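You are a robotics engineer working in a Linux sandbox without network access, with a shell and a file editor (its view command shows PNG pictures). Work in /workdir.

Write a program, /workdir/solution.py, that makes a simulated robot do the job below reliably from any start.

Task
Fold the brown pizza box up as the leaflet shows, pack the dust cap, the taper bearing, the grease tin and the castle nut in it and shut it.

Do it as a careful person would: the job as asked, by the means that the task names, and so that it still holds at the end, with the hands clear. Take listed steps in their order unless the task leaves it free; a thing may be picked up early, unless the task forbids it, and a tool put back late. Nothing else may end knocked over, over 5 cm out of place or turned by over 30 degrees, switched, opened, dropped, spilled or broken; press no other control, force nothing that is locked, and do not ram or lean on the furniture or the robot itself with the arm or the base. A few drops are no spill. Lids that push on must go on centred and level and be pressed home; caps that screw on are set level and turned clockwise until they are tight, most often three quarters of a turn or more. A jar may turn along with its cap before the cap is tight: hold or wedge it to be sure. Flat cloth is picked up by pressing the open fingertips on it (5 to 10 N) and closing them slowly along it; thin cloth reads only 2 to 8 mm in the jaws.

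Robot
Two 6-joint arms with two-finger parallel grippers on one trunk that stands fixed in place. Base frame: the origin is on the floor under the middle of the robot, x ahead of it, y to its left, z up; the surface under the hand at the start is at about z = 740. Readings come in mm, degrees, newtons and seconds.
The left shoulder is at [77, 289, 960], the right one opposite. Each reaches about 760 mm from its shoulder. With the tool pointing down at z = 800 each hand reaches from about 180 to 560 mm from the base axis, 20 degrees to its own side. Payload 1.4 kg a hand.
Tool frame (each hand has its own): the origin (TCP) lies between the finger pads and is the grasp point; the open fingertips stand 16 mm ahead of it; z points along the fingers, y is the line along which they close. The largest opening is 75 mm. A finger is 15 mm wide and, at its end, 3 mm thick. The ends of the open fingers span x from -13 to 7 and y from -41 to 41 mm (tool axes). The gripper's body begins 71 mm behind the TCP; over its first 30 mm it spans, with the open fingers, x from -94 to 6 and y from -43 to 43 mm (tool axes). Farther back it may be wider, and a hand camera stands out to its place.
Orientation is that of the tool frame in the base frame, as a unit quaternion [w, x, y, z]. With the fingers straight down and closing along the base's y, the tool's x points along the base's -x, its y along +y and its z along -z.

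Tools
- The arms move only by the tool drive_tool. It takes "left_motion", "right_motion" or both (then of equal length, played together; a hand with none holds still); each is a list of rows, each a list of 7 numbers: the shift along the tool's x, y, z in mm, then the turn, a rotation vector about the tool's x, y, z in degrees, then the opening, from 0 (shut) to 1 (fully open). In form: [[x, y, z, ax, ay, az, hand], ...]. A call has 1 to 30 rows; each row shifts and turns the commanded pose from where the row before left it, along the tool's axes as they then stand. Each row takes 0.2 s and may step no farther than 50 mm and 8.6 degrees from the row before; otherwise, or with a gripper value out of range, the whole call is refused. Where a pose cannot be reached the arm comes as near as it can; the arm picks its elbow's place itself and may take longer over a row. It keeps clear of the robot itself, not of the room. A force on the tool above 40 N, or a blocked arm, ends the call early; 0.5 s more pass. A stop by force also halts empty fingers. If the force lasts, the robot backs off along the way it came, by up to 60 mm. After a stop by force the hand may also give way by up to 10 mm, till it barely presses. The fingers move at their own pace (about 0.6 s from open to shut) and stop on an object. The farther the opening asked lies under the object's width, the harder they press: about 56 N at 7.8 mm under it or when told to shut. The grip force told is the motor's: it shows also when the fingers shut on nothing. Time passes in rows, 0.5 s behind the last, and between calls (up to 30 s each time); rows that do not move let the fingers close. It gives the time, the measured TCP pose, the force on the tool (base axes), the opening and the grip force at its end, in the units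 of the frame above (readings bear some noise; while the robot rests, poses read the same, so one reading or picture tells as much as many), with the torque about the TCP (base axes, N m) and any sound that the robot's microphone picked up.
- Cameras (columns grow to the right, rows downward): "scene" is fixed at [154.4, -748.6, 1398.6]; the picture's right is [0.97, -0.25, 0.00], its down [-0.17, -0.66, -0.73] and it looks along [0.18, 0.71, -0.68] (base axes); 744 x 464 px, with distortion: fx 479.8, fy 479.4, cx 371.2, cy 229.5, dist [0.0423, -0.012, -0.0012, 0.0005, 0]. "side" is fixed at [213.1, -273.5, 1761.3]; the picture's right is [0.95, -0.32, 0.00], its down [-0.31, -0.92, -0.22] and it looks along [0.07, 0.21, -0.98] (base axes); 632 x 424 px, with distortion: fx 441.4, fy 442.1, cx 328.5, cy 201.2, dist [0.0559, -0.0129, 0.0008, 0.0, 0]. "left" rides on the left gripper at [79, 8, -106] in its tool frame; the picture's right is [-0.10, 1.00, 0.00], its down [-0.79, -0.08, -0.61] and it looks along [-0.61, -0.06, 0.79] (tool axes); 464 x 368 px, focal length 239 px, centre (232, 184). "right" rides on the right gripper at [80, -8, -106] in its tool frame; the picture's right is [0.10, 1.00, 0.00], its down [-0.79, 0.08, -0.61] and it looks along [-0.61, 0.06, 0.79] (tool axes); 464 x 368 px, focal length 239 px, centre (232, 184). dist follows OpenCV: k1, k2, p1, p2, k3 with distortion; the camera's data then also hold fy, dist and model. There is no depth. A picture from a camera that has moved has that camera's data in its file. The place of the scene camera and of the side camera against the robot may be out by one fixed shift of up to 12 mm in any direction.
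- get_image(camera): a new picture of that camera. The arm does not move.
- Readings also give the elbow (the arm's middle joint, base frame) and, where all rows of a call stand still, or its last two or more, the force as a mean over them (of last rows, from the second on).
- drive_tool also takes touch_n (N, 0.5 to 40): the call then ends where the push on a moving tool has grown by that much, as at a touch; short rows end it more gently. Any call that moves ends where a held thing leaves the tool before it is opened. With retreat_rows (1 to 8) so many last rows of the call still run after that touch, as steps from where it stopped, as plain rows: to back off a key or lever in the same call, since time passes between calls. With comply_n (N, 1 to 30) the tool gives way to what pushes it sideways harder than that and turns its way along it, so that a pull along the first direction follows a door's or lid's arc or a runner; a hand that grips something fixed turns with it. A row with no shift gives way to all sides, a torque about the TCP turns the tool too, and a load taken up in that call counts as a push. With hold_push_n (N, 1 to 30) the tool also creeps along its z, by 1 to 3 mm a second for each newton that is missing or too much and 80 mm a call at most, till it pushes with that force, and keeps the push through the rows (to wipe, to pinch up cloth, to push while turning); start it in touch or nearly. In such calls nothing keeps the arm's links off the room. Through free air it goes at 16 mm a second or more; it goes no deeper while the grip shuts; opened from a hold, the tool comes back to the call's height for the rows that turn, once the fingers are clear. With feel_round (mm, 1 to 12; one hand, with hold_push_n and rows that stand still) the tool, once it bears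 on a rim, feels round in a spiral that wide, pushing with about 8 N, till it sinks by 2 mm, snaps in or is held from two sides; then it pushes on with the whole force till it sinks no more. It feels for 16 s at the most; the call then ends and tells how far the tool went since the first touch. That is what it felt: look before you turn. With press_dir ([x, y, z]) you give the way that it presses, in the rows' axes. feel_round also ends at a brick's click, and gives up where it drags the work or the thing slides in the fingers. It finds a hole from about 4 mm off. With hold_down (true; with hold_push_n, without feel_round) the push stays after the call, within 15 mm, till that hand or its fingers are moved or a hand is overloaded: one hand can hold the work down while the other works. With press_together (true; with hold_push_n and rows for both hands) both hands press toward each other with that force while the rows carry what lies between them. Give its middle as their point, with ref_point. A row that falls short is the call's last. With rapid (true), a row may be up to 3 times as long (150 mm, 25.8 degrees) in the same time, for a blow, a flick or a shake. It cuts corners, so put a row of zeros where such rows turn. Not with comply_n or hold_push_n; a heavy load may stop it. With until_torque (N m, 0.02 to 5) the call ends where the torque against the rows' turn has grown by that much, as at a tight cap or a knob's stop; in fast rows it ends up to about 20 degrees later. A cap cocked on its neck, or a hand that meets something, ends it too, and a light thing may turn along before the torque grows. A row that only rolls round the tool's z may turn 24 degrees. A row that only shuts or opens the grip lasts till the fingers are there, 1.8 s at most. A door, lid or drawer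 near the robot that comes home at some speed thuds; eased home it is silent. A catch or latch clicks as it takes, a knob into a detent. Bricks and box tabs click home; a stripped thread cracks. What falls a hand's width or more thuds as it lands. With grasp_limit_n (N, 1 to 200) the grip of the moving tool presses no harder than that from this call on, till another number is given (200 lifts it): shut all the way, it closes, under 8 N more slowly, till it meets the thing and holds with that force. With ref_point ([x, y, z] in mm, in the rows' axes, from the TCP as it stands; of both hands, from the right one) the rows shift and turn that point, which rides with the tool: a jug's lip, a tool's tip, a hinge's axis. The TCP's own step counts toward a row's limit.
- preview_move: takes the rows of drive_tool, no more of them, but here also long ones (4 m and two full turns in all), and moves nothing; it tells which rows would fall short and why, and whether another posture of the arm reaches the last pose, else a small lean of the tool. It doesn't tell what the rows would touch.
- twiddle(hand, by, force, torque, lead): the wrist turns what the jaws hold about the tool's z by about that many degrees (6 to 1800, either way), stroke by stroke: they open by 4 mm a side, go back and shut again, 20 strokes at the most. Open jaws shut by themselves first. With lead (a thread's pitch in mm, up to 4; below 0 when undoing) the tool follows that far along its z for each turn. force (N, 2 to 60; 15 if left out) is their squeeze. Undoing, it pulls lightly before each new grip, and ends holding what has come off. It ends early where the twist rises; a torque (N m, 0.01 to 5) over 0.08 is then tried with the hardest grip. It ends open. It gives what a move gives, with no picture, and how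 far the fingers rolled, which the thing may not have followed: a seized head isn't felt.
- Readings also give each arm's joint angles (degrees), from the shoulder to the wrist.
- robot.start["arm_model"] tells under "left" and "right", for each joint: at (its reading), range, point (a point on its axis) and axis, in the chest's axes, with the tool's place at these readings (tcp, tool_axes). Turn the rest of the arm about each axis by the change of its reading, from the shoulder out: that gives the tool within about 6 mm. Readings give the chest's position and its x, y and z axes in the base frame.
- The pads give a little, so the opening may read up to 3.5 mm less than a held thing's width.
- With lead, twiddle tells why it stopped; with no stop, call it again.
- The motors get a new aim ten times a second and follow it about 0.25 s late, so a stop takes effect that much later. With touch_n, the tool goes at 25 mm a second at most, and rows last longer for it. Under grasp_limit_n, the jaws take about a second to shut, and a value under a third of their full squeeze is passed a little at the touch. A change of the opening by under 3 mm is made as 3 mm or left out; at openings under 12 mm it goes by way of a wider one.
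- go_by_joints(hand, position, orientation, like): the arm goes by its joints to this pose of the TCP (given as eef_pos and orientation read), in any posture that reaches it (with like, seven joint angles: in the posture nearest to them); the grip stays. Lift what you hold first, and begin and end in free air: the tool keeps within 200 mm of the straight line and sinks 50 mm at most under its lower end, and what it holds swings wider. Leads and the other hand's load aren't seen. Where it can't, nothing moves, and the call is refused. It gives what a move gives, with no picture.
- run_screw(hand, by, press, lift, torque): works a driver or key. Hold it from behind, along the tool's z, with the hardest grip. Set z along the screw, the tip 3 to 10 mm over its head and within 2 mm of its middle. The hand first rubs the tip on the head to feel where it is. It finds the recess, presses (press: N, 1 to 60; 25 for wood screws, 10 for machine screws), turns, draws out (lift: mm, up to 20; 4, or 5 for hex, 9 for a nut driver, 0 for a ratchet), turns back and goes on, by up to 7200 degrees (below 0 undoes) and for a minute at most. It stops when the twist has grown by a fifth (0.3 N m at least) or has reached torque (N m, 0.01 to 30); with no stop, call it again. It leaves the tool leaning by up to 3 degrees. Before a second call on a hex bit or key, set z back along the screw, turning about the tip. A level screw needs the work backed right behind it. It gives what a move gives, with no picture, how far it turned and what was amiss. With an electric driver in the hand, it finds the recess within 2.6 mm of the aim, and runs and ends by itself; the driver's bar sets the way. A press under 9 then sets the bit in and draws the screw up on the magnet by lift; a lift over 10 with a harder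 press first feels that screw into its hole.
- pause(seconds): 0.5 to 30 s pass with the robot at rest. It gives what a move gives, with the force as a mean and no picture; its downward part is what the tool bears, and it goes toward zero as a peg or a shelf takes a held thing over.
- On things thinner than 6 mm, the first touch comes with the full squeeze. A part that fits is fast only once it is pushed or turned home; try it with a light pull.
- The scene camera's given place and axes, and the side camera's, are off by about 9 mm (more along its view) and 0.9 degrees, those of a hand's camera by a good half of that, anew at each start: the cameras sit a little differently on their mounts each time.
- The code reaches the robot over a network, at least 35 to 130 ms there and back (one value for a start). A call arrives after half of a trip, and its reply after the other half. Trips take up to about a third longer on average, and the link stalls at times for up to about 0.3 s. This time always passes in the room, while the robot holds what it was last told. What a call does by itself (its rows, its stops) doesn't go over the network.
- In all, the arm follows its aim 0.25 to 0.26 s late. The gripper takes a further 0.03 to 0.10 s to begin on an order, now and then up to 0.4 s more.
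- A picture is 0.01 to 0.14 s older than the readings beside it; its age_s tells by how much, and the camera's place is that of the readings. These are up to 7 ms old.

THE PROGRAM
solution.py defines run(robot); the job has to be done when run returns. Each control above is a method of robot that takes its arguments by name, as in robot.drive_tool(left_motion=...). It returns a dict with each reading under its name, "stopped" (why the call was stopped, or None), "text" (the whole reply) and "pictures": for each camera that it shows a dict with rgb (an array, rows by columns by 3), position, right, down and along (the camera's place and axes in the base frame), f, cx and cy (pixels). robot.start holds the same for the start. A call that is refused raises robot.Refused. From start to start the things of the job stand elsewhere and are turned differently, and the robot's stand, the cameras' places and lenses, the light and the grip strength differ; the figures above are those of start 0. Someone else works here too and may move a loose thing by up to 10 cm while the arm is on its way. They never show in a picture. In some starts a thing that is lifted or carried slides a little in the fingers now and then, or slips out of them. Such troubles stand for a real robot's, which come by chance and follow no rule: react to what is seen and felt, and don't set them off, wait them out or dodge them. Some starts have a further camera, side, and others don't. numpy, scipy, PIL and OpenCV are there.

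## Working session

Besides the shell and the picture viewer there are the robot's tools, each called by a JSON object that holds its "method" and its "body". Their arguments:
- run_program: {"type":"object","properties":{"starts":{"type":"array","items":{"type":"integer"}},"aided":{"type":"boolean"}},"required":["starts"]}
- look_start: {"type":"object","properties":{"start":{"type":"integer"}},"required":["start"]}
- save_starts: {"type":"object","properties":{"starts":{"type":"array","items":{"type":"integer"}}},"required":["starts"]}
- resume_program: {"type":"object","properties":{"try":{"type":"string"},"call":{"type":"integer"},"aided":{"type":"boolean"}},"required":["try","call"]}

Start 0 reads:
time: 0.0
left_eef_pos: [317.3, 105.1, 952.8]
left_orientation: [0.002, 0.003, 1.0, -0.004]
left_contact_force: [-0.6, 0.7, 0.1]
left_moment: [-0.01, 0.0, 0.0]
left_width: 75.1
left_finger_force: 0.0
left_joint angles: [32.8, 18.9, 0.0, 88.6, 72.1, 89.7, 32.5]
left_elbow: [149.0, 243.0, 1209.8]
right_eef_pos: [298.5, -149.7, 998.1]
right_orientation: [0.001, -0.001, 1.0, 0.003]
right_contact_force: [-0.9, -0.1, -0.1]
right_moment: [0.06, 0.01, 0.0]
right_width: 75.1
right_finger_force: 0.0
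right_joint angles: [27.9, 10.4, 0.0, 89.1, 80.3, 89.7, 27.7]
right_elbow: [120.1, -267.9, 1220.0]
chest position: [0.1, 0.0, 960.1]
chest axes: [[1.0, -0.0004, 0.0], [0.0004, 1.0, 0.0], [0.0, 0.0, 1.0]]
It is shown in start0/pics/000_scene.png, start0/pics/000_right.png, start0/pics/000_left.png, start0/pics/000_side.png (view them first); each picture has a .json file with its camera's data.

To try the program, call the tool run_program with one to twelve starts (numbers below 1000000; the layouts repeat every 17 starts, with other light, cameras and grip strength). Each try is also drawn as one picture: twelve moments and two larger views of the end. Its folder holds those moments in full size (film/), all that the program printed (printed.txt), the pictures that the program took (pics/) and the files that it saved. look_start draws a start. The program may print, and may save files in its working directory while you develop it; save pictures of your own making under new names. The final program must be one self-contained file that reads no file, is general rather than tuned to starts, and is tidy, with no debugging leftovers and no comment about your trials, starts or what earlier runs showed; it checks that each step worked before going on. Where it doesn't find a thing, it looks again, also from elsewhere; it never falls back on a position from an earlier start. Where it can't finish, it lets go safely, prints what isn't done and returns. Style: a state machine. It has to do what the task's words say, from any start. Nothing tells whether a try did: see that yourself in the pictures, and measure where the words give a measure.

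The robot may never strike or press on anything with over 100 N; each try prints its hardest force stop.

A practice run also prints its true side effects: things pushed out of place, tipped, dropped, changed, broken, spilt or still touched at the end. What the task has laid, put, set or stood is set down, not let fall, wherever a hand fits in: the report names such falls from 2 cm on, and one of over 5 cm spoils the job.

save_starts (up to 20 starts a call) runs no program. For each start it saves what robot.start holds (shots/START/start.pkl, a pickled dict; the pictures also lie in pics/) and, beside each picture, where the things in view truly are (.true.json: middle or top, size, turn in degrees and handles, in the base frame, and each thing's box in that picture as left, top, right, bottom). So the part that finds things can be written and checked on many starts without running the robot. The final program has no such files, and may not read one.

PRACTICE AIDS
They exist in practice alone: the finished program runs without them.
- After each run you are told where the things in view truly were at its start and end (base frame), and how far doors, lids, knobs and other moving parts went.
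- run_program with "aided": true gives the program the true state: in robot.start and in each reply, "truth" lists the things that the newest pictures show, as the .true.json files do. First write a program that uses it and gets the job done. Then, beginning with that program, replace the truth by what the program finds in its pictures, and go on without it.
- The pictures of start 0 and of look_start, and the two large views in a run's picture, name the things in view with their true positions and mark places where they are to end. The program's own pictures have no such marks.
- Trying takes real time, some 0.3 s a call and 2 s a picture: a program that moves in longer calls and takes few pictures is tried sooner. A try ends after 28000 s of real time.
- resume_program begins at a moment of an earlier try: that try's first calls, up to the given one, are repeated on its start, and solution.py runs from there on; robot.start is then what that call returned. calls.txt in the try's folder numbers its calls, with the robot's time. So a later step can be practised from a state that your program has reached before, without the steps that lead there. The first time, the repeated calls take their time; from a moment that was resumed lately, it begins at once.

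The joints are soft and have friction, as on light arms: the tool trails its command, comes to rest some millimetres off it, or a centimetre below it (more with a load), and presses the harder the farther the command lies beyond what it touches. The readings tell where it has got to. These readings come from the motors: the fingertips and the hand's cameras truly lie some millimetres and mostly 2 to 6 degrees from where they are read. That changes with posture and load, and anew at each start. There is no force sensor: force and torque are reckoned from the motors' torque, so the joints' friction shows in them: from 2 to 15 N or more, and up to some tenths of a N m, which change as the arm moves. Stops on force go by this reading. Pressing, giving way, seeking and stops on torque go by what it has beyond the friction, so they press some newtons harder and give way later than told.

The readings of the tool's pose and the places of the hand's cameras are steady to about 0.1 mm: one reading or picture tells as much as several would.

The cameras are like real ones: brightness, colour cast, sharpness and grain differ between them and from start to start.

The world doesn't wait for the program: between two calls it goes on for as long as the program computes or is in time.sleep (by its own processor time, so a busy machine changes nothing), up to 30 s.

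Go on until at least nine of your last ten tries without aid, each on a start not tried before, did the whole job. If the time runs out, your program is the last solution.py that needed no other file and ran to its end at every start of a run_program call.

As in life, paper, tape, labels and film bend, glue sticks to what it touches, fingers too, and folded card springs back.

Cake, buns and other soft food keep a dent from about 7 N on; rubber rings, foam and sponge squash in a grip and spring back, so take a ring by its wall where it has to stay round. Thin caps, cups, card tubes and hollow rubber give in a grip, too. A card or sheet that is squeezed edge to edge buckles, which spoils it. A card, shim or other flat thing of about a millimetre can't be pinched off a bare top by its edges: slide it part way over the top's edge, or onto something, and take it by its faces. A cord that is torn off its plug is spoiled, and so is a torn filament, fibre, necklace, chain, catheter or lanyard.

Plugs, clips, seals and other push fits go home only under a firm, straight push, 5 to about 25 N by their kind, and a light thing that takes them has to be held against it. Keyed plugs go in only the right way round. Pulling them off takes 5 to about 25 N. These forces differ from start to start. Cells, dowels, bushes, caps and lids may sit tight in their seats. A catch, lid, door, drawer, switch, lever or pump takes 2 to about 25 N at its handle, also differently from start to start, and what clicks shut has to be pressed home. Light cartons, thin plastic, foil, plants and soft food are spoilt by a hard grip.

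```bash
cd /workdir; ls -laR . | head -50; cat start0/pics/*.json; nproc; free -g; python3 -c "import cv2, scipy, numpy; print(cv2.__version__, scipy.__version__, numpy.__version__)"; python3 --version
```

```text
.:
total 16
drwxr-xr-x  4 agent agent 4096 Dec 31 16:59 .
drwxr-xr-x 22 root  root  4096 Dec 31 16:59 ..
drwxr-xr-x  2 agent agent 4096 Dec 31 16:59 pics
drwxr-xr-x  3 agent agent 4096 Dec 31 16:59 start0

./pics:
total 8
drwxr-xr-x 2 agent agent 4096 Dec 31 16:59 .
drwxr-xr-x 4 agent agent 4096 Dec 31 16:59 ..

./start0:
total 12
drwxr-xr-x 3 agent agent 4096 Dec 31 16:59 .
drwxr-xr-x 4 agent agent 4096 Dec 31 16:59 ..
drwxr-xr-x 2 agent agent 4096 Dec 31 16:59 pics

./start0/pics:
total 1444
drwxr-xr-x 2 agent agent   4096 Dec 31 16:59 .
drwxr-xr-x 3 agent agent   4096 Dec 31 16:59 ..
-rw-r--r-- 1 agent agent    196 Jan  1  1970 000_left.json
-rw-r--r-- 1 agent agent 240120 Jan  1  1970 000_left.png
-rw-r--r-- 1 agent agent    196 Jan  1  1970 000_right.json
-rw-r--r-- 1 agent agent 222982 Jan  1  1970 000_right.png
-rw-r--r-- 1 agent agent    274 Jan  1  1970 000_scene.json
-rw-r--r-- 1 agent agent 551252 Jan  1  1970 000_scene.png
-rw-r--r-- 1 agent agent    272 Jan  1  1970 000_side.json
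-rw-r--r-- 1 agent agent 433809 Jan  1  1970 000_side.png
{"position": [236.4, 113.2, 1058.6], "right": [0.1028, 0.9947, -0.0065], "down": [0.7842, -0.077, 0.6158], "along": [0.612, -0.0684, -0.7879], "f": 238.9, "cx": 232.0, "cy": 184.0, "age_s": 0.107}{"position": [218.4, -157.7, 1104.4], "right": [-0.0998, 0.995, 0.0072], "down": [0.7854, 0.0744, 0.6146], "along": [0.6109, 0.0669, -0.7888], "f": 238.9, "cx": 232.0, "cy": 184.0, "age_s": 0.102}{"position": [154.4, -748.6, 1398.6], "right": [0.9692, -0.2464, 0.0], "down": [-0.1676, -0.659, -0.7333], "along": [0.1807, 0.7107, -0.6799], "f": 479.8, "cx": 371.2, "cy": 229.5, "fy": 479.4, "dist": [0.0423, -0.012, -0.0012, 0.0005, 0], "model": "radial", "age_s": 0.113}{"position": [213.1, -273.5, 1761.3], "right": [0.9468, -0.3217, 0.0], "down": [-0.3139, -0.9238, -0.2191], "along": [0.0705, 0.2075, -0.9757], "f": 441.4, "cx": 328.5, "cy": 201.2, "fy": 442.1, "dist": [0.0559, -0.0129, 0.0008, 0.0, 0], "model": "radial", "age_s": 0.089}2
               total        used        free      shared  buff/cache   available
Mem:               3           0           3           0           0           3
Swap:              0           0           0
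4.12.0 1.16.1 2.3.5
Python 3.13.15
```

View /workdir/start0/pics/000_scene.png

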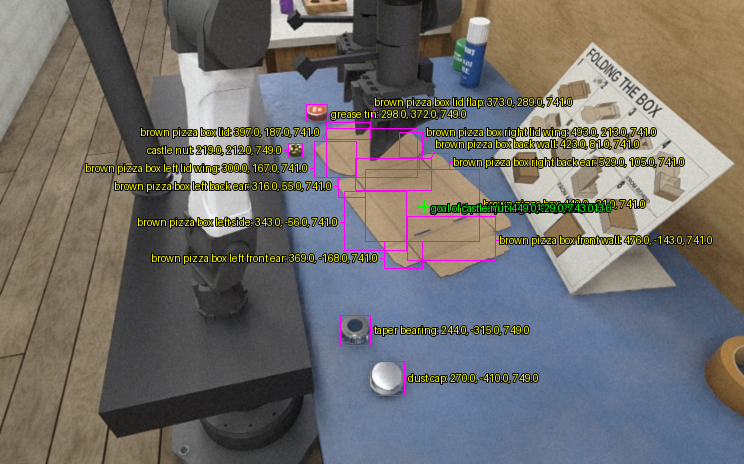

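View /workdir/start0/pics/000_side.png

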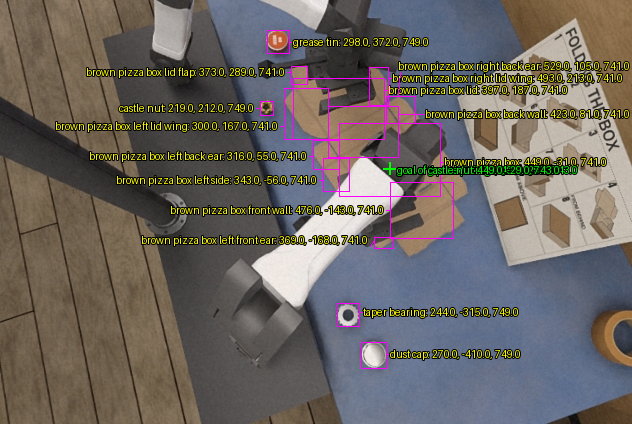

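View /workdir/start0/pics/000_left.png

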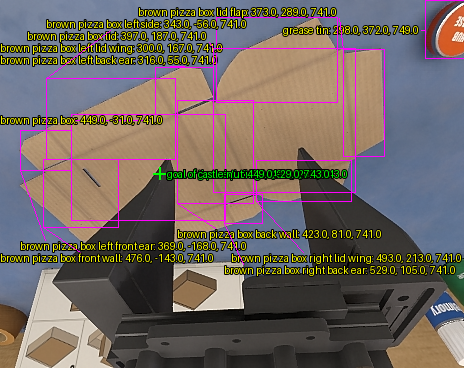

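View /workdir/start0/pics/000_right.png

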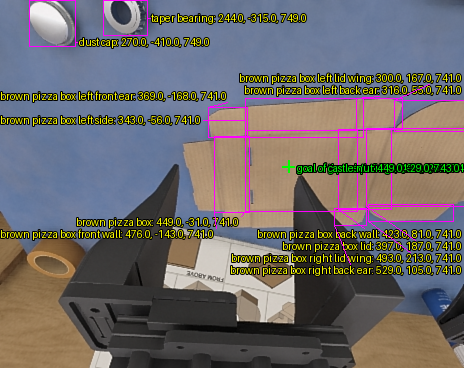

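{"method": "save_starts", "body": {"starts": [0,1,2,3,4,5,6,7,8,9,10,11,12,13,14,15,16]}}

```text
shots/0: start.pkl, pics/000_scene.true.json, pics/000_right.true.json, pics/000_left.true.json, pics/000_side.true.json
shots/1: start.pkl, pics/000_scene.true.json, pics/000_right.true.json, pics/000_left.true.json, pics/000_side.true.json
shots/2: start.pkl, pics/000_scene.true.json, pics/000_right.true.json, pics/000_left.true.json, pics/000_side.true.json
shots/3: start.pkl, pics/000_scene.true.json, pics/000_right.true.json, pics/000_left.true.json, pics/000_side.true.json
shots/4: start.pkl, pics/000_scene.true.json, pics/000_right.true.json, pics/000_left.true.json, pics/000_side.true.json
shots/5: start.pkl, pics/000_scene.true.json, pics/000_right.true.json, pics/000_left.true.json, pics/000_side.true.json
shots/6: start.pkl, pics/000_scene.true.json, pics/000_right.true.json, pics/000_left.true.json, pics/000_side.true.json
shots/7: start.pkl, pics/000_scene.true.json, pics/000_right.true.json, pics/000_left.true.json, pics/000_side.true.json
shots/8: start.pkl, pics/000_scene.true.json, pics/000_right.true.json, pics/000_left.true.json, pics/000_side.true.json
shots/9: start.pkl, pics/000_scene.true.json, pics/000_right.true.json, pics/000_left.true.json, pics/000_side.true.json
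shots/10: start.pkl, pics/000_scene.true.json, pics/000_right.true.json, pics/000_left.true.json, pics/000_side.true.json
shots/11: start.pkl, pics/000_scene.true.json, pics/000_right.true.json, pics/000_left.true.json, pics/000_side.true.json
shots/12: start.pkl, pics/000_scene.true.json, pics/000_right.true.json, pics/000_left.true.json, pics/000_side.true.json
shots/13: start.pkl, pics/000_scene.true.json, pics/000_right.true.json, pics/000_left.true.json, pics/000_side.true.json
shots/14: start.pkl, pics/000_scene.true.json, pics/000_right.true.json, pics/000_left.true.json, pics/000_side.true.json
shots/15: start.pkl, pics/000_scene.true.json, pics/000_right.true.json, pics/000_left.true.json, pics/000_side.true.json
shots/16: start.pkl, pics/000_scene.true.json, pics/000_right.true.json, pics/000_left.true.json, pics/000_side.true.json
```

```bash
cd /workdir; ls -R shots/0; cat shots/0/pics/000_scene.true.json; echo; python3 -c "
import pickle
d=pickle.load(open('shots/0/start.pkl','rb'))
for k,v in d.items():
    if k=='pictures':
        for c,p in v.items(): print(c,{a:(b if a!='rgb' else b.shape) for a,b in p.items()})
    else: print(k,':',v)
"
```

```text
shots/0:
pics
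start.pkl

shots/0/pics:
000_left.json
000_left.png
000_left.true.json
000_right.json
000_right.png
000_right.true.json
000_scene.json
000_scene.png
000_scene.true.json
000_side.json
000_side.png
000_side.true.json
{"time_s": 0.0, "things": [{"name": "brown pizza box", "centre": [449.0, -31.0, 741.0], "size": [168.0, 178.0, 3.0], "yaw": 13.0, "tilt": 0, "foot_top_z": [740.0, 743.0], "box": [365, 169, 479, 241]}, {"name": "dust cap", "centre": [270.0, -410.0, 749.0], "size": [52.0, 52.0, 19.0], "yaw": 45.0, "tilt": 0, "foot_top_z": [740.0, 759.0], "box": [369, 361, 404, 395]}, {"name": "brown pizza box inside", "top": [449.0, -29.0, 743.0], "size": [141.0, 141.0], "yaw": 13.0}, {"name": "taper bearing", "centre": [244.0, -315.0, 749.0], "size": [50.0, 50.0, 18.0], "yaw": 17.0, "tilt": 0, "foot_top_z": [740.0, 758.0], "box": [340, 315, 370, 345]}, {"name": "grease tin", "centre": [298.0, 372.0, 749.0], "size": [55.0, 55.0, 19.0], "yaw": -105.0, "tilt": 0, "foot_top_z": [740.0, 759.0], "box": [306, 104, 327, 121]}, {"name": "castle nut", "centre": [219.0, 212.0, 749.0], "size": [30.0, 35.0, 19.0], "yaw": -19.0, "tilt": 0, "foot_top_z": [740.0, 759.0], "box": [288, 143, 302, 157]}, {"name": "brown pizza box left back ear", "centre": [316.0, 55.0, 741.0], "handles": [[321.0, 78.0, 741.0]], "moves": "turns", "axis": [0.97, 0.23, 0.0], "pivot": [322.0, 27.0, 741.0], "now": 0.0, "shut_open": [90.0, 0.0], "box": [338, 177, 365, 197]}, {"name": "brown pizza box left lid wing", "centre": [300.0, 167.0, 741.0], "handles": [[283.0, 175.0, 741.0]], "moves": "turns", "axis": [-0.23, 0.97, 0.0], "pivot": [320.0, 169.0, 741.0], "now": 0.0, "shut_open": [90.0, 0.0], "box": [314, 141, 356, 177]}, {"name": "brown pizza box back wall", "centre": [423.0, 81.0, 741.0], "moves": "turns", "axis":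 [0.97, 0.23, 0.0], "pivot": [429.0, 56.0, 741.0], "now": -0.0, "shut_open": [90.0, 0.0], "box": [355, 158, 431, 190]}, {"name": "brown pizza box lid", "centre": [397.0, 187.0, 741.0], "moves": "turns", "axis": [0.97, 0.23, 0.0], "pivot": [417.0, 105.0, 741.0], "now": 0.0, "shut_open": [90.0, 0.0], "box": [326, 128, 417, 177]}, {"name": "brown pizza box left front ear", "centre": [369.0, -168.0, 741.0], "handles": [[384.0, -188.0, 741.0]], "moves": "turns", "axis": [-0.97, -0.23, 0.0], "pivot": [362.0, -140.0, 741.0], "now": -0.0, "shut_open": [90.0, 0.0], "box": [384, 241, 422, 268]}, {"name": "brown pizza box left side", "centre": [343.0, -56.0, 741.0], "moves": "turns", "axis": [-0.23, 0.97, 0.0], "pivot": [368.0, -50.0, 741.0], "now": 0.0, "shut_open": [90.0, 0.0], "box": [344, 191, 406, 250]}, {"name": "brown pizza box lid flap", "centre": [373.0, 289.0, 741.0], "handles": [[370.0, 303.0, 741.0]], "moves": "turns", "axis": [0.97, 0.23, 0.0], "pivot": [378.0, 269.0, 741.0], "now": 0.0, "shut_open": [90.0, 0.0], "box": [326, 122, 370, 139]}, {"name": "brown pizza box right lid wing", "centre": [493.0, 213.0, 741.0], "handles": [[505.0, 228.0, 741.0]], "moves": "turns", "axis": [0.23, -0.97, 0.0], "pivot": [475.0, 206.0, 741.0], "now": 0.0, "shut_open": [90.0, 0.0], "box": [399, 132, 422, 157]}, {"name": "brown pizza box right back ear", "centre": [529.0, 105.0, 741.0], "handles": [[520.0, 126.0, 741.0]], "moves": "turns", "axis": [0.97, 0.23, 0.0], "pivot": [537.0, 78.0, 741.0], "now": 0.0, "shut_open": [90.0, 0.0], "box": [419, 153, 449, 169]}, {"name": "brown pizza box front wall", "centre": [476.0, -143.0, 741.0], "moves": "turns", "axis": [-0.97, -0.23, 0.0], "pivot": [470.0, -118.0, 741.0], "now": -0.0, "shut_open": [90.0, 0.0], "box": [407, 216, 495, 260]}]}
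stopped : None
text : time: 0.0
left_eef_pos: [317.3, 105.1, 952.8]
left_orientation: [0.002, 0.003, 1.0, -0.004]
left_contact_force: [-0.6, 0.7, 0.1]
left_moment: [-0.01, 0.0, 0.0]
left_width: 75.1
left_finger_force: 0.0
left_joint angles: [32.8, 18.9, 0.0, 88.6, 72.1, 89.7, 32.5]
left_elbow: [149.0, 243.0, 1209.8]
right_eef_pos: [298.5, -149.7, 998.1]
right_orientation: [0.001, -0.001, 1.0, 0.003]
right_contact_force: [-0.9, -0.1, -0.1]
right_moment: [0.06, 0.01, 0.0]
right_width: 75.1
right_finger_force: 0.0
right_joint angles: [27.9, 10.4, 0.0, 89.1, 80.3, 89.7, 27.7]
right_elbow: [120.1, -267.9, 1220.0]
chest position: [0.1, 0.0, 960.1]
chest axes: [[1.0, -0.0004, 0.0], [0.0004, 1.0, 0.0], [0.0, 0.0, 1.0]]
time : 0.0
left_eef_pos : [317.3, 105.1, 952.8]
left_orientation : [0.002, 0.003, 1.0, -0.004]
left_contact_force : [-0.6, 0.7, 0.1]
left_moment : [-0.01, 0.0, 0.0]
left_width : 75.1
left_finger_force : 0.0
left_joint angles : [32.8, 18.9, 0.0, 88.6, 72.1, 89.7, 32.5]
left_elbow : [149.0, 243.0, 1209.8]
right_eef_pos : [298.5, -149.7, 998.1]
right_orientation : [0.001, -0.001, 1.0, 0.003]
right_contact_force : [-0.9, -0.1, -0.1]
right_moment : [0.06, 0.01, 0.0]
right_width : 75.1
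right_finger_force : 0.0
right_joint angles : [27.9, 10.4, 0.0, 89.1, 80.3, 89.7, 27.7]
right_elbow : [120.1, -267.9, 1220.0]
chest position : [0.1, 0.0, 960.1]
chest axes : [[1.0, -0.0004, 0.0], [0.0004, 1.0, 0.0], [0.0, 0.0, 1.0]]
scene {'position': array([ 154.4, -748.6, 1398.6]), 'right': array([ 0.9692, -0.2464,  0.    ]), 'down': array([-0.1676, -0.659 , -0.7333]), 'along': array([ 0.1807,  0.7107, -0.6799]), 'f': 479.8, 'cx': 371.2, 'cy': 229.5, 'fy': 479.4, 'dist': array([ 0.0423, -0.012 , -0.0012,  0.0005,  0.    ]), 'model': 'radial', 'age_s': 0.113, 'rgb': (464, 744, 3)}
right {'position': array([ 218.4, -157.7, 1104.4]), 'right': array([-0.0998,  0.995 ,  0.0072]), 'down': array([0.7854, 0.0744, 0.6146]), 'along': array([ 0.6109,  0.0669, -0.7888]), 'f': 238.9, 'cx': 232.0, 'cy': 184.0, 'age_s': 0.102, 'rgb': (368, 464, 3)}
left {'position': array([ 236.4,  113.2, 1058.6]), 'right': array([ 0.1028,  0.9947, -0.0065]), 'down': array([ 0.7842, -0.077 ,  0.6158]), 'along': array([ 0.612 , -0.0684, -0.7879]), 'f': 238.9, 'cx': 232.0, 'cy': 184.0, 'age_s': 0.107, 'rgb': (368, 464, 3)}
side {'position': array([ 213.1, -273.5, 1761.3]), 'right': array([ 0.9468, -0.3217,  0.    ]), 'down': array([-0.3139, -0.9238, -0.2191]), 'along': array([ 0.0705,  0.2075, -0.9757]), 'f': 441.4, 'cx': 328.5, 'cy': 201.2, 'fy': 442.1, 'dist': array([ 0.0559, -0.0129,  0.0008,  0.    ,  0.    ]), 'model': 'radial', 'age_s': 0.089, 'rgb': (424, 632, 3)}
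arm_model : {'left': {'at': [32.79, 18.93, 0.0, 88.55, 72.1, 89.72, 32.5], 'range': [[-148.0, 173.0], [-88.0, 118.0], [0.0, 0.0], [2.0, 175.0], [-88.0, 88.0], [2.0, 178.0], [-118.0, 118.0]], 'point': [[60.0, 300.0, -40.9], [76.8, 289.1, 0.0], [76.8, 289.1, 0.0], [148.8, 242.8, 249.7], [360.4, 106.4, 233.3], [394.1, 84.8, 159.6], [361.0, 105.9, 124.0]], 'axis': [[0.0, 0.0, -1.0], [0.5416, 0.8407, 0.0], [0.0, 0.0, 0.0], [0.5416, 0.8407, 0.0], [0.5416, 0.8407, 0.0], [0.8406, -0.5416, 0.0072], [-0.0034, 0.008, 1.0]], 'slides': [False, False, False, False, False, False, False], 'tcp': [317.4, 105.1, -7.1], 'tool_axes': [[-1.0, 0.005, -0.0034], [0.0051, 1.0, -0.008], [0.0034, -0.008, -1.0]]}, 'right': {'at': [27.89, 10.36, 0.0, 89.11, 80.26, 89.72, 27.74], 'range': [[-148.0, 173.0], [-88.0, 118.0], [0.0, 0.0], [2.0, 175.0], [-88.0, 88.0], [2.0, 178.0], [-118.0, 118.0]], 'point': [[60.0, -300.0, -40.9], [77.7, -290.6, 0.0], [77.7, -290.6, 0.0], [119.6, -268.4, 259.7], [341.9, -150.7, 278.6], [377.2, -132.1, 204.7], [342.3, -150.4, 169.3]], 'axis': [[0.0, 0.0, 1.0], [-0.4678, 0.8838, 0.0], [0.0, 0.0, 0.0], [-0.4678, 0.8838, 0.0], [-0.4678, 0.8838, 0.0], [-0.8838, -0.4678, -0.0047], [0.0019, 0.0066, -1.0]], 'slides': [False, False, False, False, False, False, False], 'tcp': [298.6, -149.6, 38.2], 'tool_axes': [[-1.0, -0.0026, -0.0019], [-0.0026, 1.0, 0.0066], [0.0019, 0.0066, -1.0]]}}
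```

```bash
cd /workdir; mkdir -p w; python3 -c "
import cv2, numpy as np, glob, os
for cam in ['scene','side']:
  ims=[]
  for s in range(17):
    p=f'shots/{s}/pics/000_{cam}.png'
    im=cv2.imread(p) if os.path.exists(p) else np.zeros((400,640,3),np.uint8)
    print(s,cam,im.shape)
    im=cv2.resize(im,(640,400)); cv2.putText(im,str(s),(10,30),0,1,(0,255,255),2); ims.append(im)
  ims.append(np.zeros_like(ims[0]))
  for k in range(2):
    cv2.imwrite(f'w/m_{cam}{k}.png',np.vstack([np.hstack(ims[9*k+3*r:9*k+3*r+3]) for r in range(3)]))
"
```

```text
0 scene (464, 744, 3)
1 scene (464, 744, 3)
2 scene (464, 744, 3)
3 scene (464, 744, 3)
4 scene (464, 744, 3)
5 scene (464, 744, 3)
6 scene (464, 744, 3)
7 scene (464, 744, 3)
8 scene (464, 744, 3)
9 scene (464, 744, 3)
10 scene (464, 744, 3)
11 scene (464, 744, 3)
12 scene (464, 744, 3)
13 scene (464, 744, 3)
14 scene (464, 744, 3)
15 scene (464, 744, 3)
16 scene (464, 744, 3)
0 side (424, 632, 3)
1 side (424, 632, 3)
2 side (424, 632, 3)
3 side (424, 632, 3)
4 side (424, 632, 3)
5 side (424, 632, 3)
6 side (424, 632, 3)
7 side (424, 632, 3)
8 side (424, 632, 3)
9 side (424, 632, 3)
10 side (424, 632, 3)
11 side (424, 632, 3)
12 side (424, 632, 3)
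13 side (424, 632, 3)
14 side (424, 632, 3)
15 side (424, 632, 3)
16 side (424, 632, 3)
```

View /workdir/w/m_scene0.png

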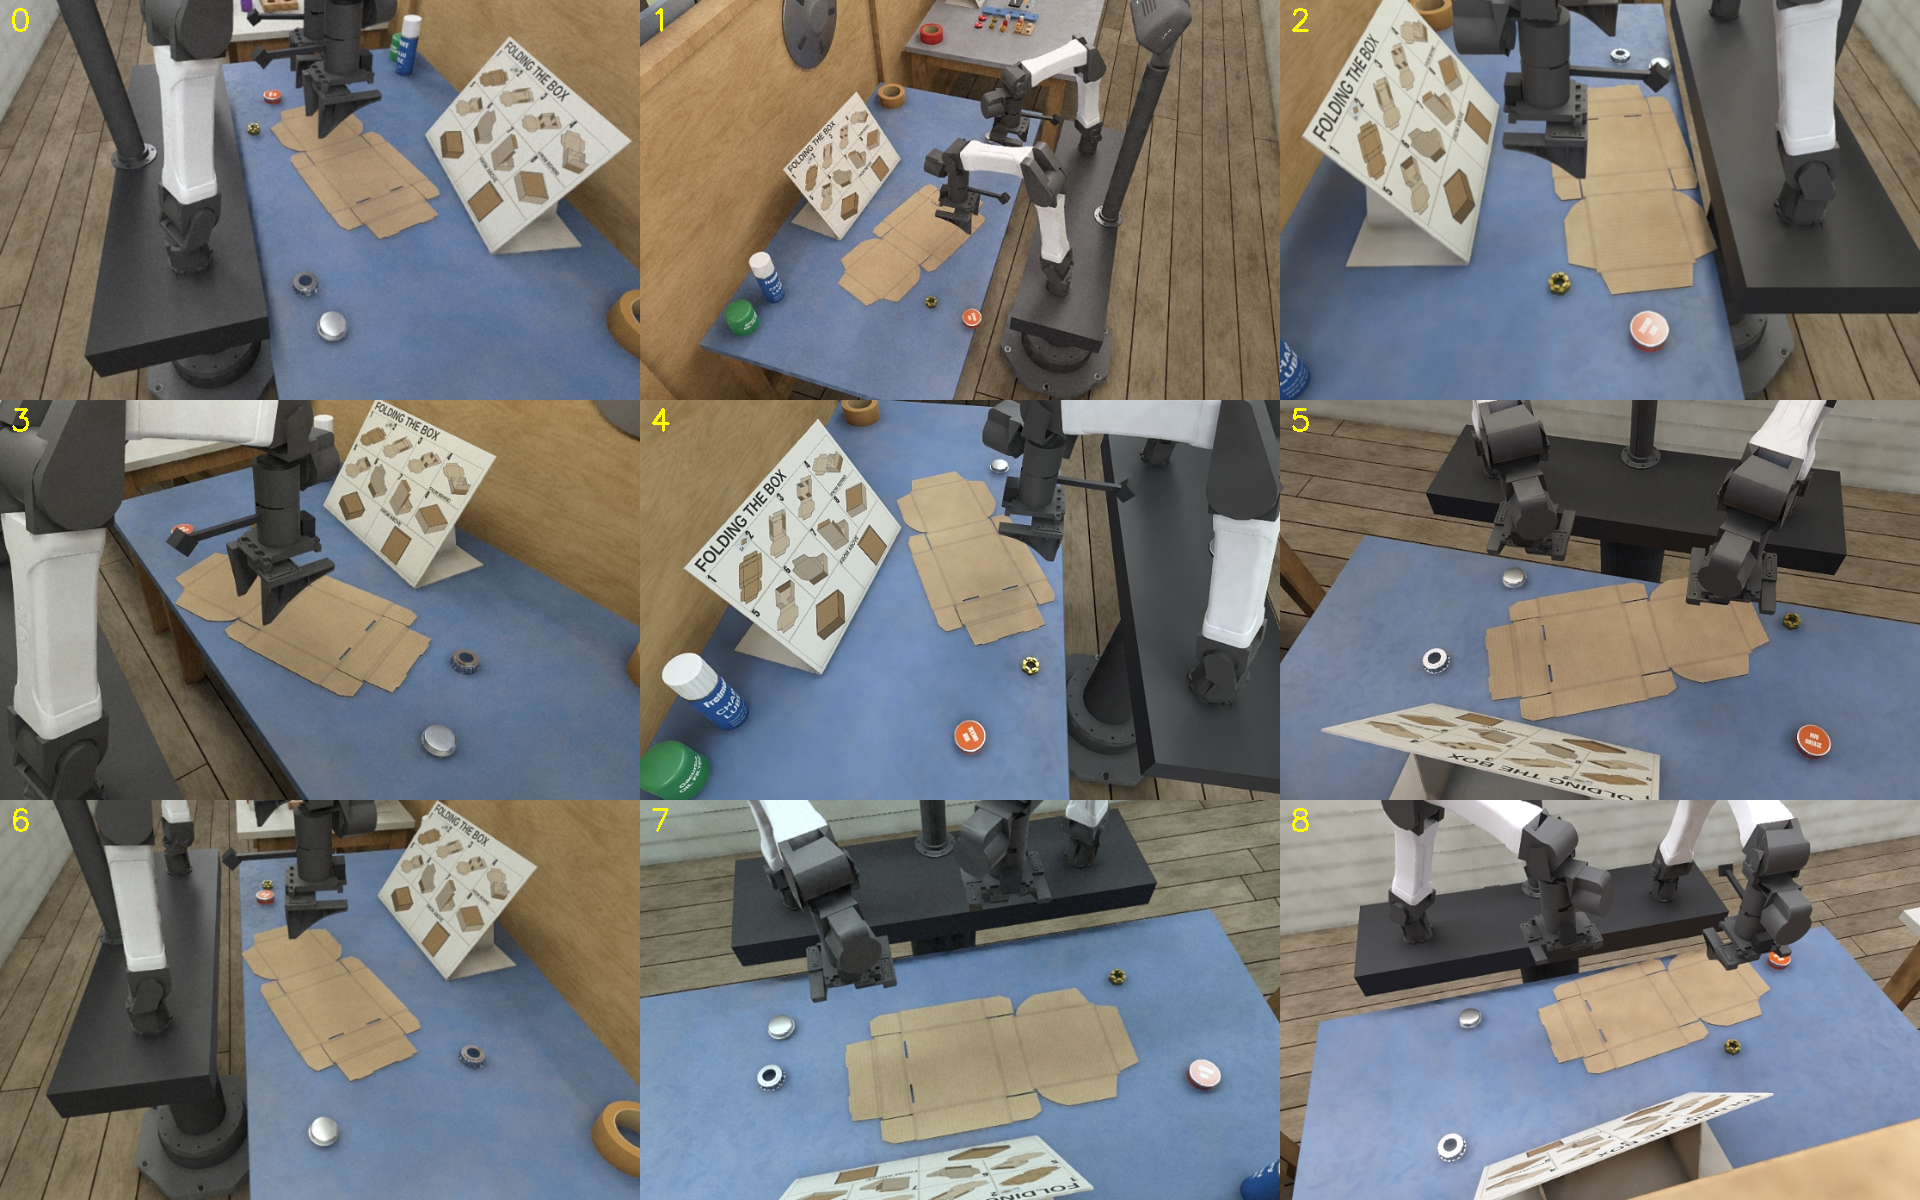

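View /workdir/w/m_scene1.png

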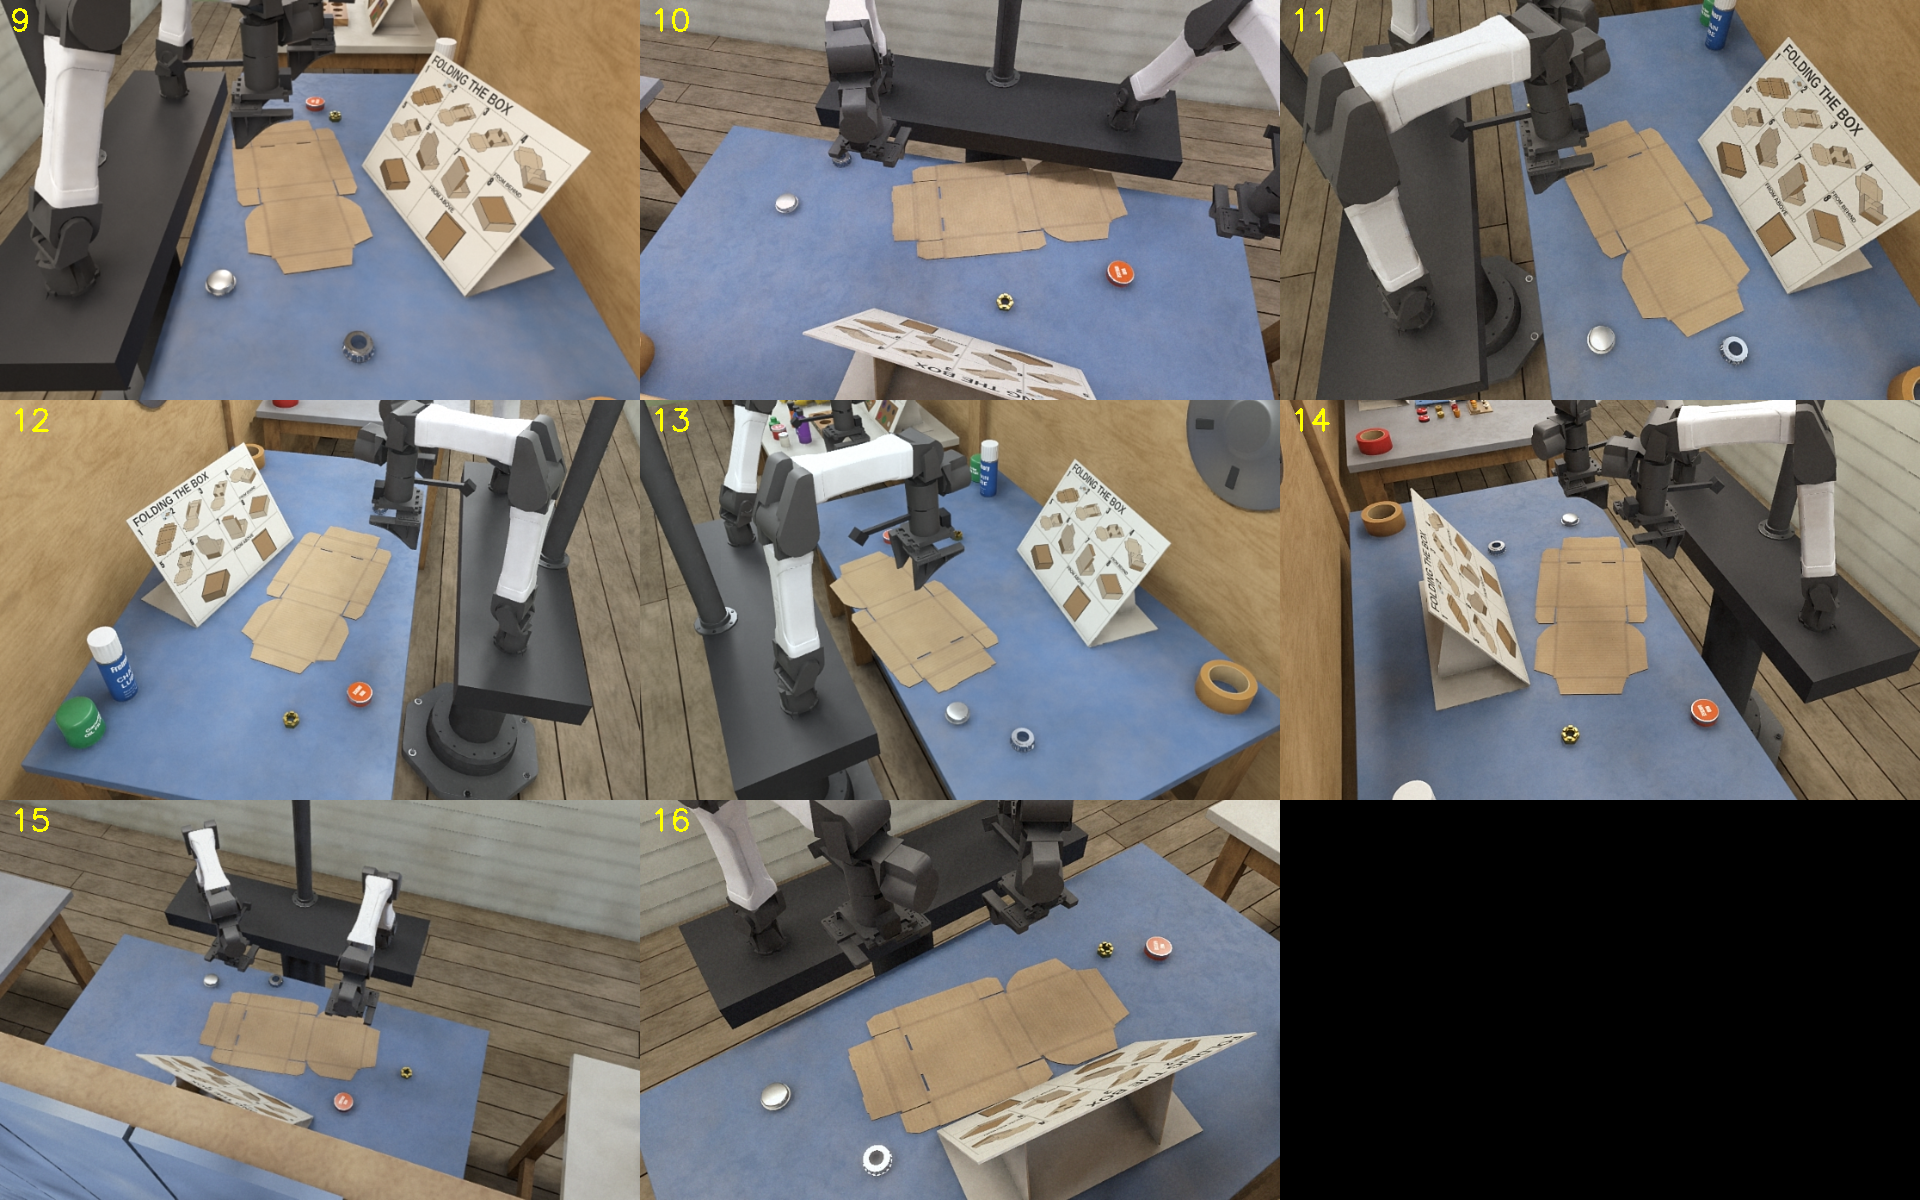

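```bash
cd /workdir; python3 -c "
import json,glob,pickle,numpy as np
for s in range(17):
    T={}
    for f in glob.glob(f'shots/{s}/pics/*.true.json'):
        for t in json.load(open(f))['things']: T[t['name']]=t
    d=pickle.load(open(f'shots/{s}/start.pkl','rb'))
    b=T['brown pizza box']
    l=T.get('brown pizza box lid')
    print(s,'box',b['centre'],b['size'],b['yaw'],'lid',l['centre'][:2] if l else None,[ (n[:6],T[n]['centre'][:2]) for n in ['dust cap','taper bearing','grease tin','castle nut'] if n in T], list(d['pictures']), d['left_eef_pos'],d['right_eef_pos'])
    if s in (0,1,2,4): print(sorted(T))
"

```

```text
0 box [449.0, -31.0, 741.0] [168.0, 178.0, 3.0] 13.0 lid [397.0, 187.0] [('dust c', [270.0, -410.0]), ('taper ', [244.0, -315.0]), ('grease', [298.0, 372.0]), ('castle', [219.0, 212.0])] ['scene', 'right', 'left', 'side'] [317.3, 105.1, 952.8] [298.5, -149.7, 998.1]
['brown pizza box', 'brown pizza box back wall', 'brown pizza box front wall', 'brown pizza box inside', 'brown pizza box left back ear', 'brown pizza box left front ear', 'brown pizza box left lid wing', 'brown pizza box left side', 'brown pizza box lid', 'brown pizza box lid flap', 'brown pizza box right back ear', 'brown pizza box right lid wing', 'castle nut', 'dust cap', 'grease tin', 'taper bearing']
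1 box [509.0, 106.0, 741.0] [168.0, 178.0, 3.0] -22.0 lid [594.0, 314.0] [('dust c', [426.0, -381.0]), ('taper ', [372.0, -290.0]), ('grease', [276.0, 409.0]), ('castle', [406.0, 390.0])] ['scene', 'right', 'left', 'side'] [332.8, 215.3, 951.8] [259.6, -84.2, 998.0]
['brown pizza box', 'brown pizza box back wall', 'brown pizza box front wall', 'brown pizza box inner wall', 'brown pizza box inside', 'brown pizza box left back ear', 'brown pizza box left front ear', 'brown pizza box left lid wing', 'brown pizza box left side', 'brown pizza box lid', 'brown pizza box right side', 'brown pizza box wall top', 'castle nut', 'dust cap', 'grease tin', 'taper bearing']
2 box [309.0, 12.0, 741.0] [168.0, 178.0, 3.0] 7.0 lid [283.0, 234.0] [('dust c', [198.0, -262.0]), ('taper ', [291.0, -305.0]), ('grease', [280.0, 434.0]), ('castle', [410.0, 352.0])] ['scene', 'right', 'left', 'side'] [374.3, 274.9, 951.8] [321.8, -93.5, 951.8]
['brown pizza box', 'brown pizza box front wall', 'brown pizza box inner wall', 'brown pizza box inside', 'brown pizza box left front ear', 'brown pizza box lid', 'brown pizza box lid flap', 'brown pizza box right back ear', 'brown pizza box right front ear', 'brown pizza box right lid wing', 'brown pizza box right side', 'brown pizza box wall top', 'castle nut', 'dust cap', 'grease tin', 'taper bearing']
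3 box [530.0, -97.0, 741.0] [168.0, 178.0, 3.0] 21.0 lid None [('dust c', [521.0, -421.0]), ('taper ', [678.0, -329.0]), ('grease', [432.0, 371.0]), ('castle', [602.0, 299.0])] ['scene', 'right', 'left', 'side'] [345.6, 501.9, 951.1] [345.1, -193.0, 951.9]
4 box [456.0, -7.0, 741.0] [168.0, 178.0, 3.0] -154.0 lid None [('dust c', [431.0, -377.0]), ('taper ', [329.0, -306.0]), ('grease', [431.0, 392.0]), ('castle', [329.0, 240.0])] ['scene', 'right', 'left', 'side'] [319.7, 96.5, 952.9] [301.3, -141.6, 1002.1]
['brown pizza box', 'brown pizza box back wall', 'brown pizza box front wall', 'brown pizza box inner wall', 'brown pizza box inside', 'brown pizza box left front ear', 'brown pizza box left side', 'brown pizza box right back ear', 'brown pizza box right front ear', 'brown pizza box right lid wing', 'brown pizza box right side', 'brown pizza box wall top', 'castle nut', 'dust cap', 'grease tin', 'taper bearing']
5 box [394.0, -25.0, 741.0] [168.0, 178.0, 3.0] 24.0 lid [305.0, 181.0] [('dust c', [266.0, -219.0]), ('taper ', [490.0, -305.0]), ('grease', [505.0, 395.0]), ('castle', [260.0, 363.0])] ['scene', 'right', 'left', 'side'] [342.7, 196.4, 952.0] [312.5, -117.4, 952.3]
6 box [416.0, -185.0, 741.0] [168.0, 178.0, 3.0] 19.0 lid None [('dust c', [338.0, -495.0]), ('taper ', [653.0, -376.0]), ('grease', [288.0, 312.0]), ('castle', [299.0, 388.0])] ['scene', 'right', 'left', 'side'] [290.5, 414.3, 952.0] [326.4, -221.2, 996.9]
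7 box [433.0, -53.0, 741.0] [168.0, 178.0, 3.0] 0.0 lid None [('dust c', [291.0, -372.0]), ('taper ', [398.0, -391.0]), ('grease', [548.0, 400.0]), ('castle', [306.0, 323.0])] ['scene', 'right', 'left', 'side'] [262.9, 71.7, 1010.8] [339.8, -199.1, 952.6]
8 box [310.0, 134.0, 741.0] [168.0, 178.0, 3.0] 6.0 lid [286.0, 357.0] [('dust c', [244.0, -224.0]), ('taper ', [537.0, -282.0]), ('grease', [256.0, 552.0]), ('castle', [469.0, 321.0])] ['scene', 'right', 'left', 'side'] [367.4, 307.7, 951.7] [273.3, -22.0, 951.8]
9 box [346.0, 172.0, 741.0] [168.0, 178.0, 3.0] -169.0 lid [389.0, -48.0] [('dust c', [241.0, -210.0]), ('taper ', [474.0, -336.0]), ('grease', [405.0, 461.0]), ('castle', [460.0, 389.0])] ['scene', 'right', 'left', 'side'] [350.1, 243.4, 952.7] [271.2, -29.1, 953.3]
10 box [290.0, -5.0, 741.0] [168.0, 178.0, 3.0] 18.0 lid [221.0, 209.0] [('dust c', [380.0, -444.0]), ('taper ', [220.0, -367.0]), ('grease', [408.0, 328.0]), ('castle', [522.0, 99.0])] ['scene', 'right', 'left', 'side'] [359.5, 476.6, 950.6] [341.4, -195.9, 952.2]
11 box [508.0, -46.0, 741.0] [168.0, 178.0, 3.0] -167.0 lid None [('dust c', [365.0, -376.0]), ('taper ', [600.0, -443.0]), ('grease', [396.0, 357.0]), ('castle', [314.0, 253.0])] ['scene', 'right', 'left', 'side'] [324.8, 79.1, 953.0] [295.8, -155.3, 1006.7]
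12 box [491.0, 22.0, 741.0] [168.0, 178.0, 3.0] -11.0 lid [533.0, 243.0] [('dust c', [299.0, -281.0]), ('taper ', [397.0, -302.0]), ('grease', [354.0, 414.0]), ('castle', [484.0, 504.0])] ['scene', 'right', 'left', 'side'] [284.1, 174.7, 1018.7] [260.0, -84.2, 1021.3]
13 box [390.0, -109.0, 741.0] [168.0, 178.0, 3.0] 7.0 lid None [('dust c', [346.0, -384.0]), ('taper ', [432.0, -500.0]), ('grease', [467.0, 290.0]), ('castle', [645.0, 208.0])] ['scene', 'right', 'left', 'side'] [370.6, 457.5, 950.7] [320.1, -230.7, 1021.1]
14 box [408.0, -96.0, 741.0] [168.0, 178.0, 3.0] -19.0 lid None [('dust c', [375.0, -377.0]), ('taper ', [604.0, -317.0]), ('grease', [330.0, 361.0]), ('castle', [594.0, 318.0])] ['scene', 'right', 'left', 'side'] [317.1, 105.3, 983.2] [362.8, -156.5, 951.8]
15 box [433.0, 36.0, 741.0] [168.0, 178.0, 3.0] 8.0 lid [401.0, 258.0] [('dust c', [308.0, -211.0]), ('taper ', [242.0, -6.0]), ('grease', [589.0, 337.0]), ('castle', [439.0, 486.0])] ['scene', 'right', 'left', 'side'] [383.1, 301.2, 951.9] [326.4, -75.2, 952.0]
16 box [404.0, -92.0, 741.0] [168.0, 178.0, 3.0] -11.0 lid [447.0, 128.0] [('dust c', [307.0, -422.0]), ('taper ', [512.0, -324.0]), ('grease', [447.0, 407.0]), ('castle', [385.0, 311.0])] ['scene', 'right', 'left', 'side'] [323.2, 83.1, 952.4] [282.2, -177.7, 1001.6]
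```

```bash
cd /workdir; python3 -c "
import cv2,numpy as np
im=cv2.imread('shots/4/pics/000_scene.png')
sx=744/640; sy=464/400
src=np.float32([[45*sx,168*sy],[178*sx,20*sy],[261*sx,127*sy],[181*sx,275*sy]])
dst=np.float32([[0,0],[1400,0],[1400,1000],[0,1000]])
H=cv2.getPerspectiveTransform(src,dst)
cv2.imwrite('w/leaf.png',cv2.warpPerspective(im,H,(1400,1000),flags=cv2.INTER_CUBIC))
"

```

```text
(no output)
```

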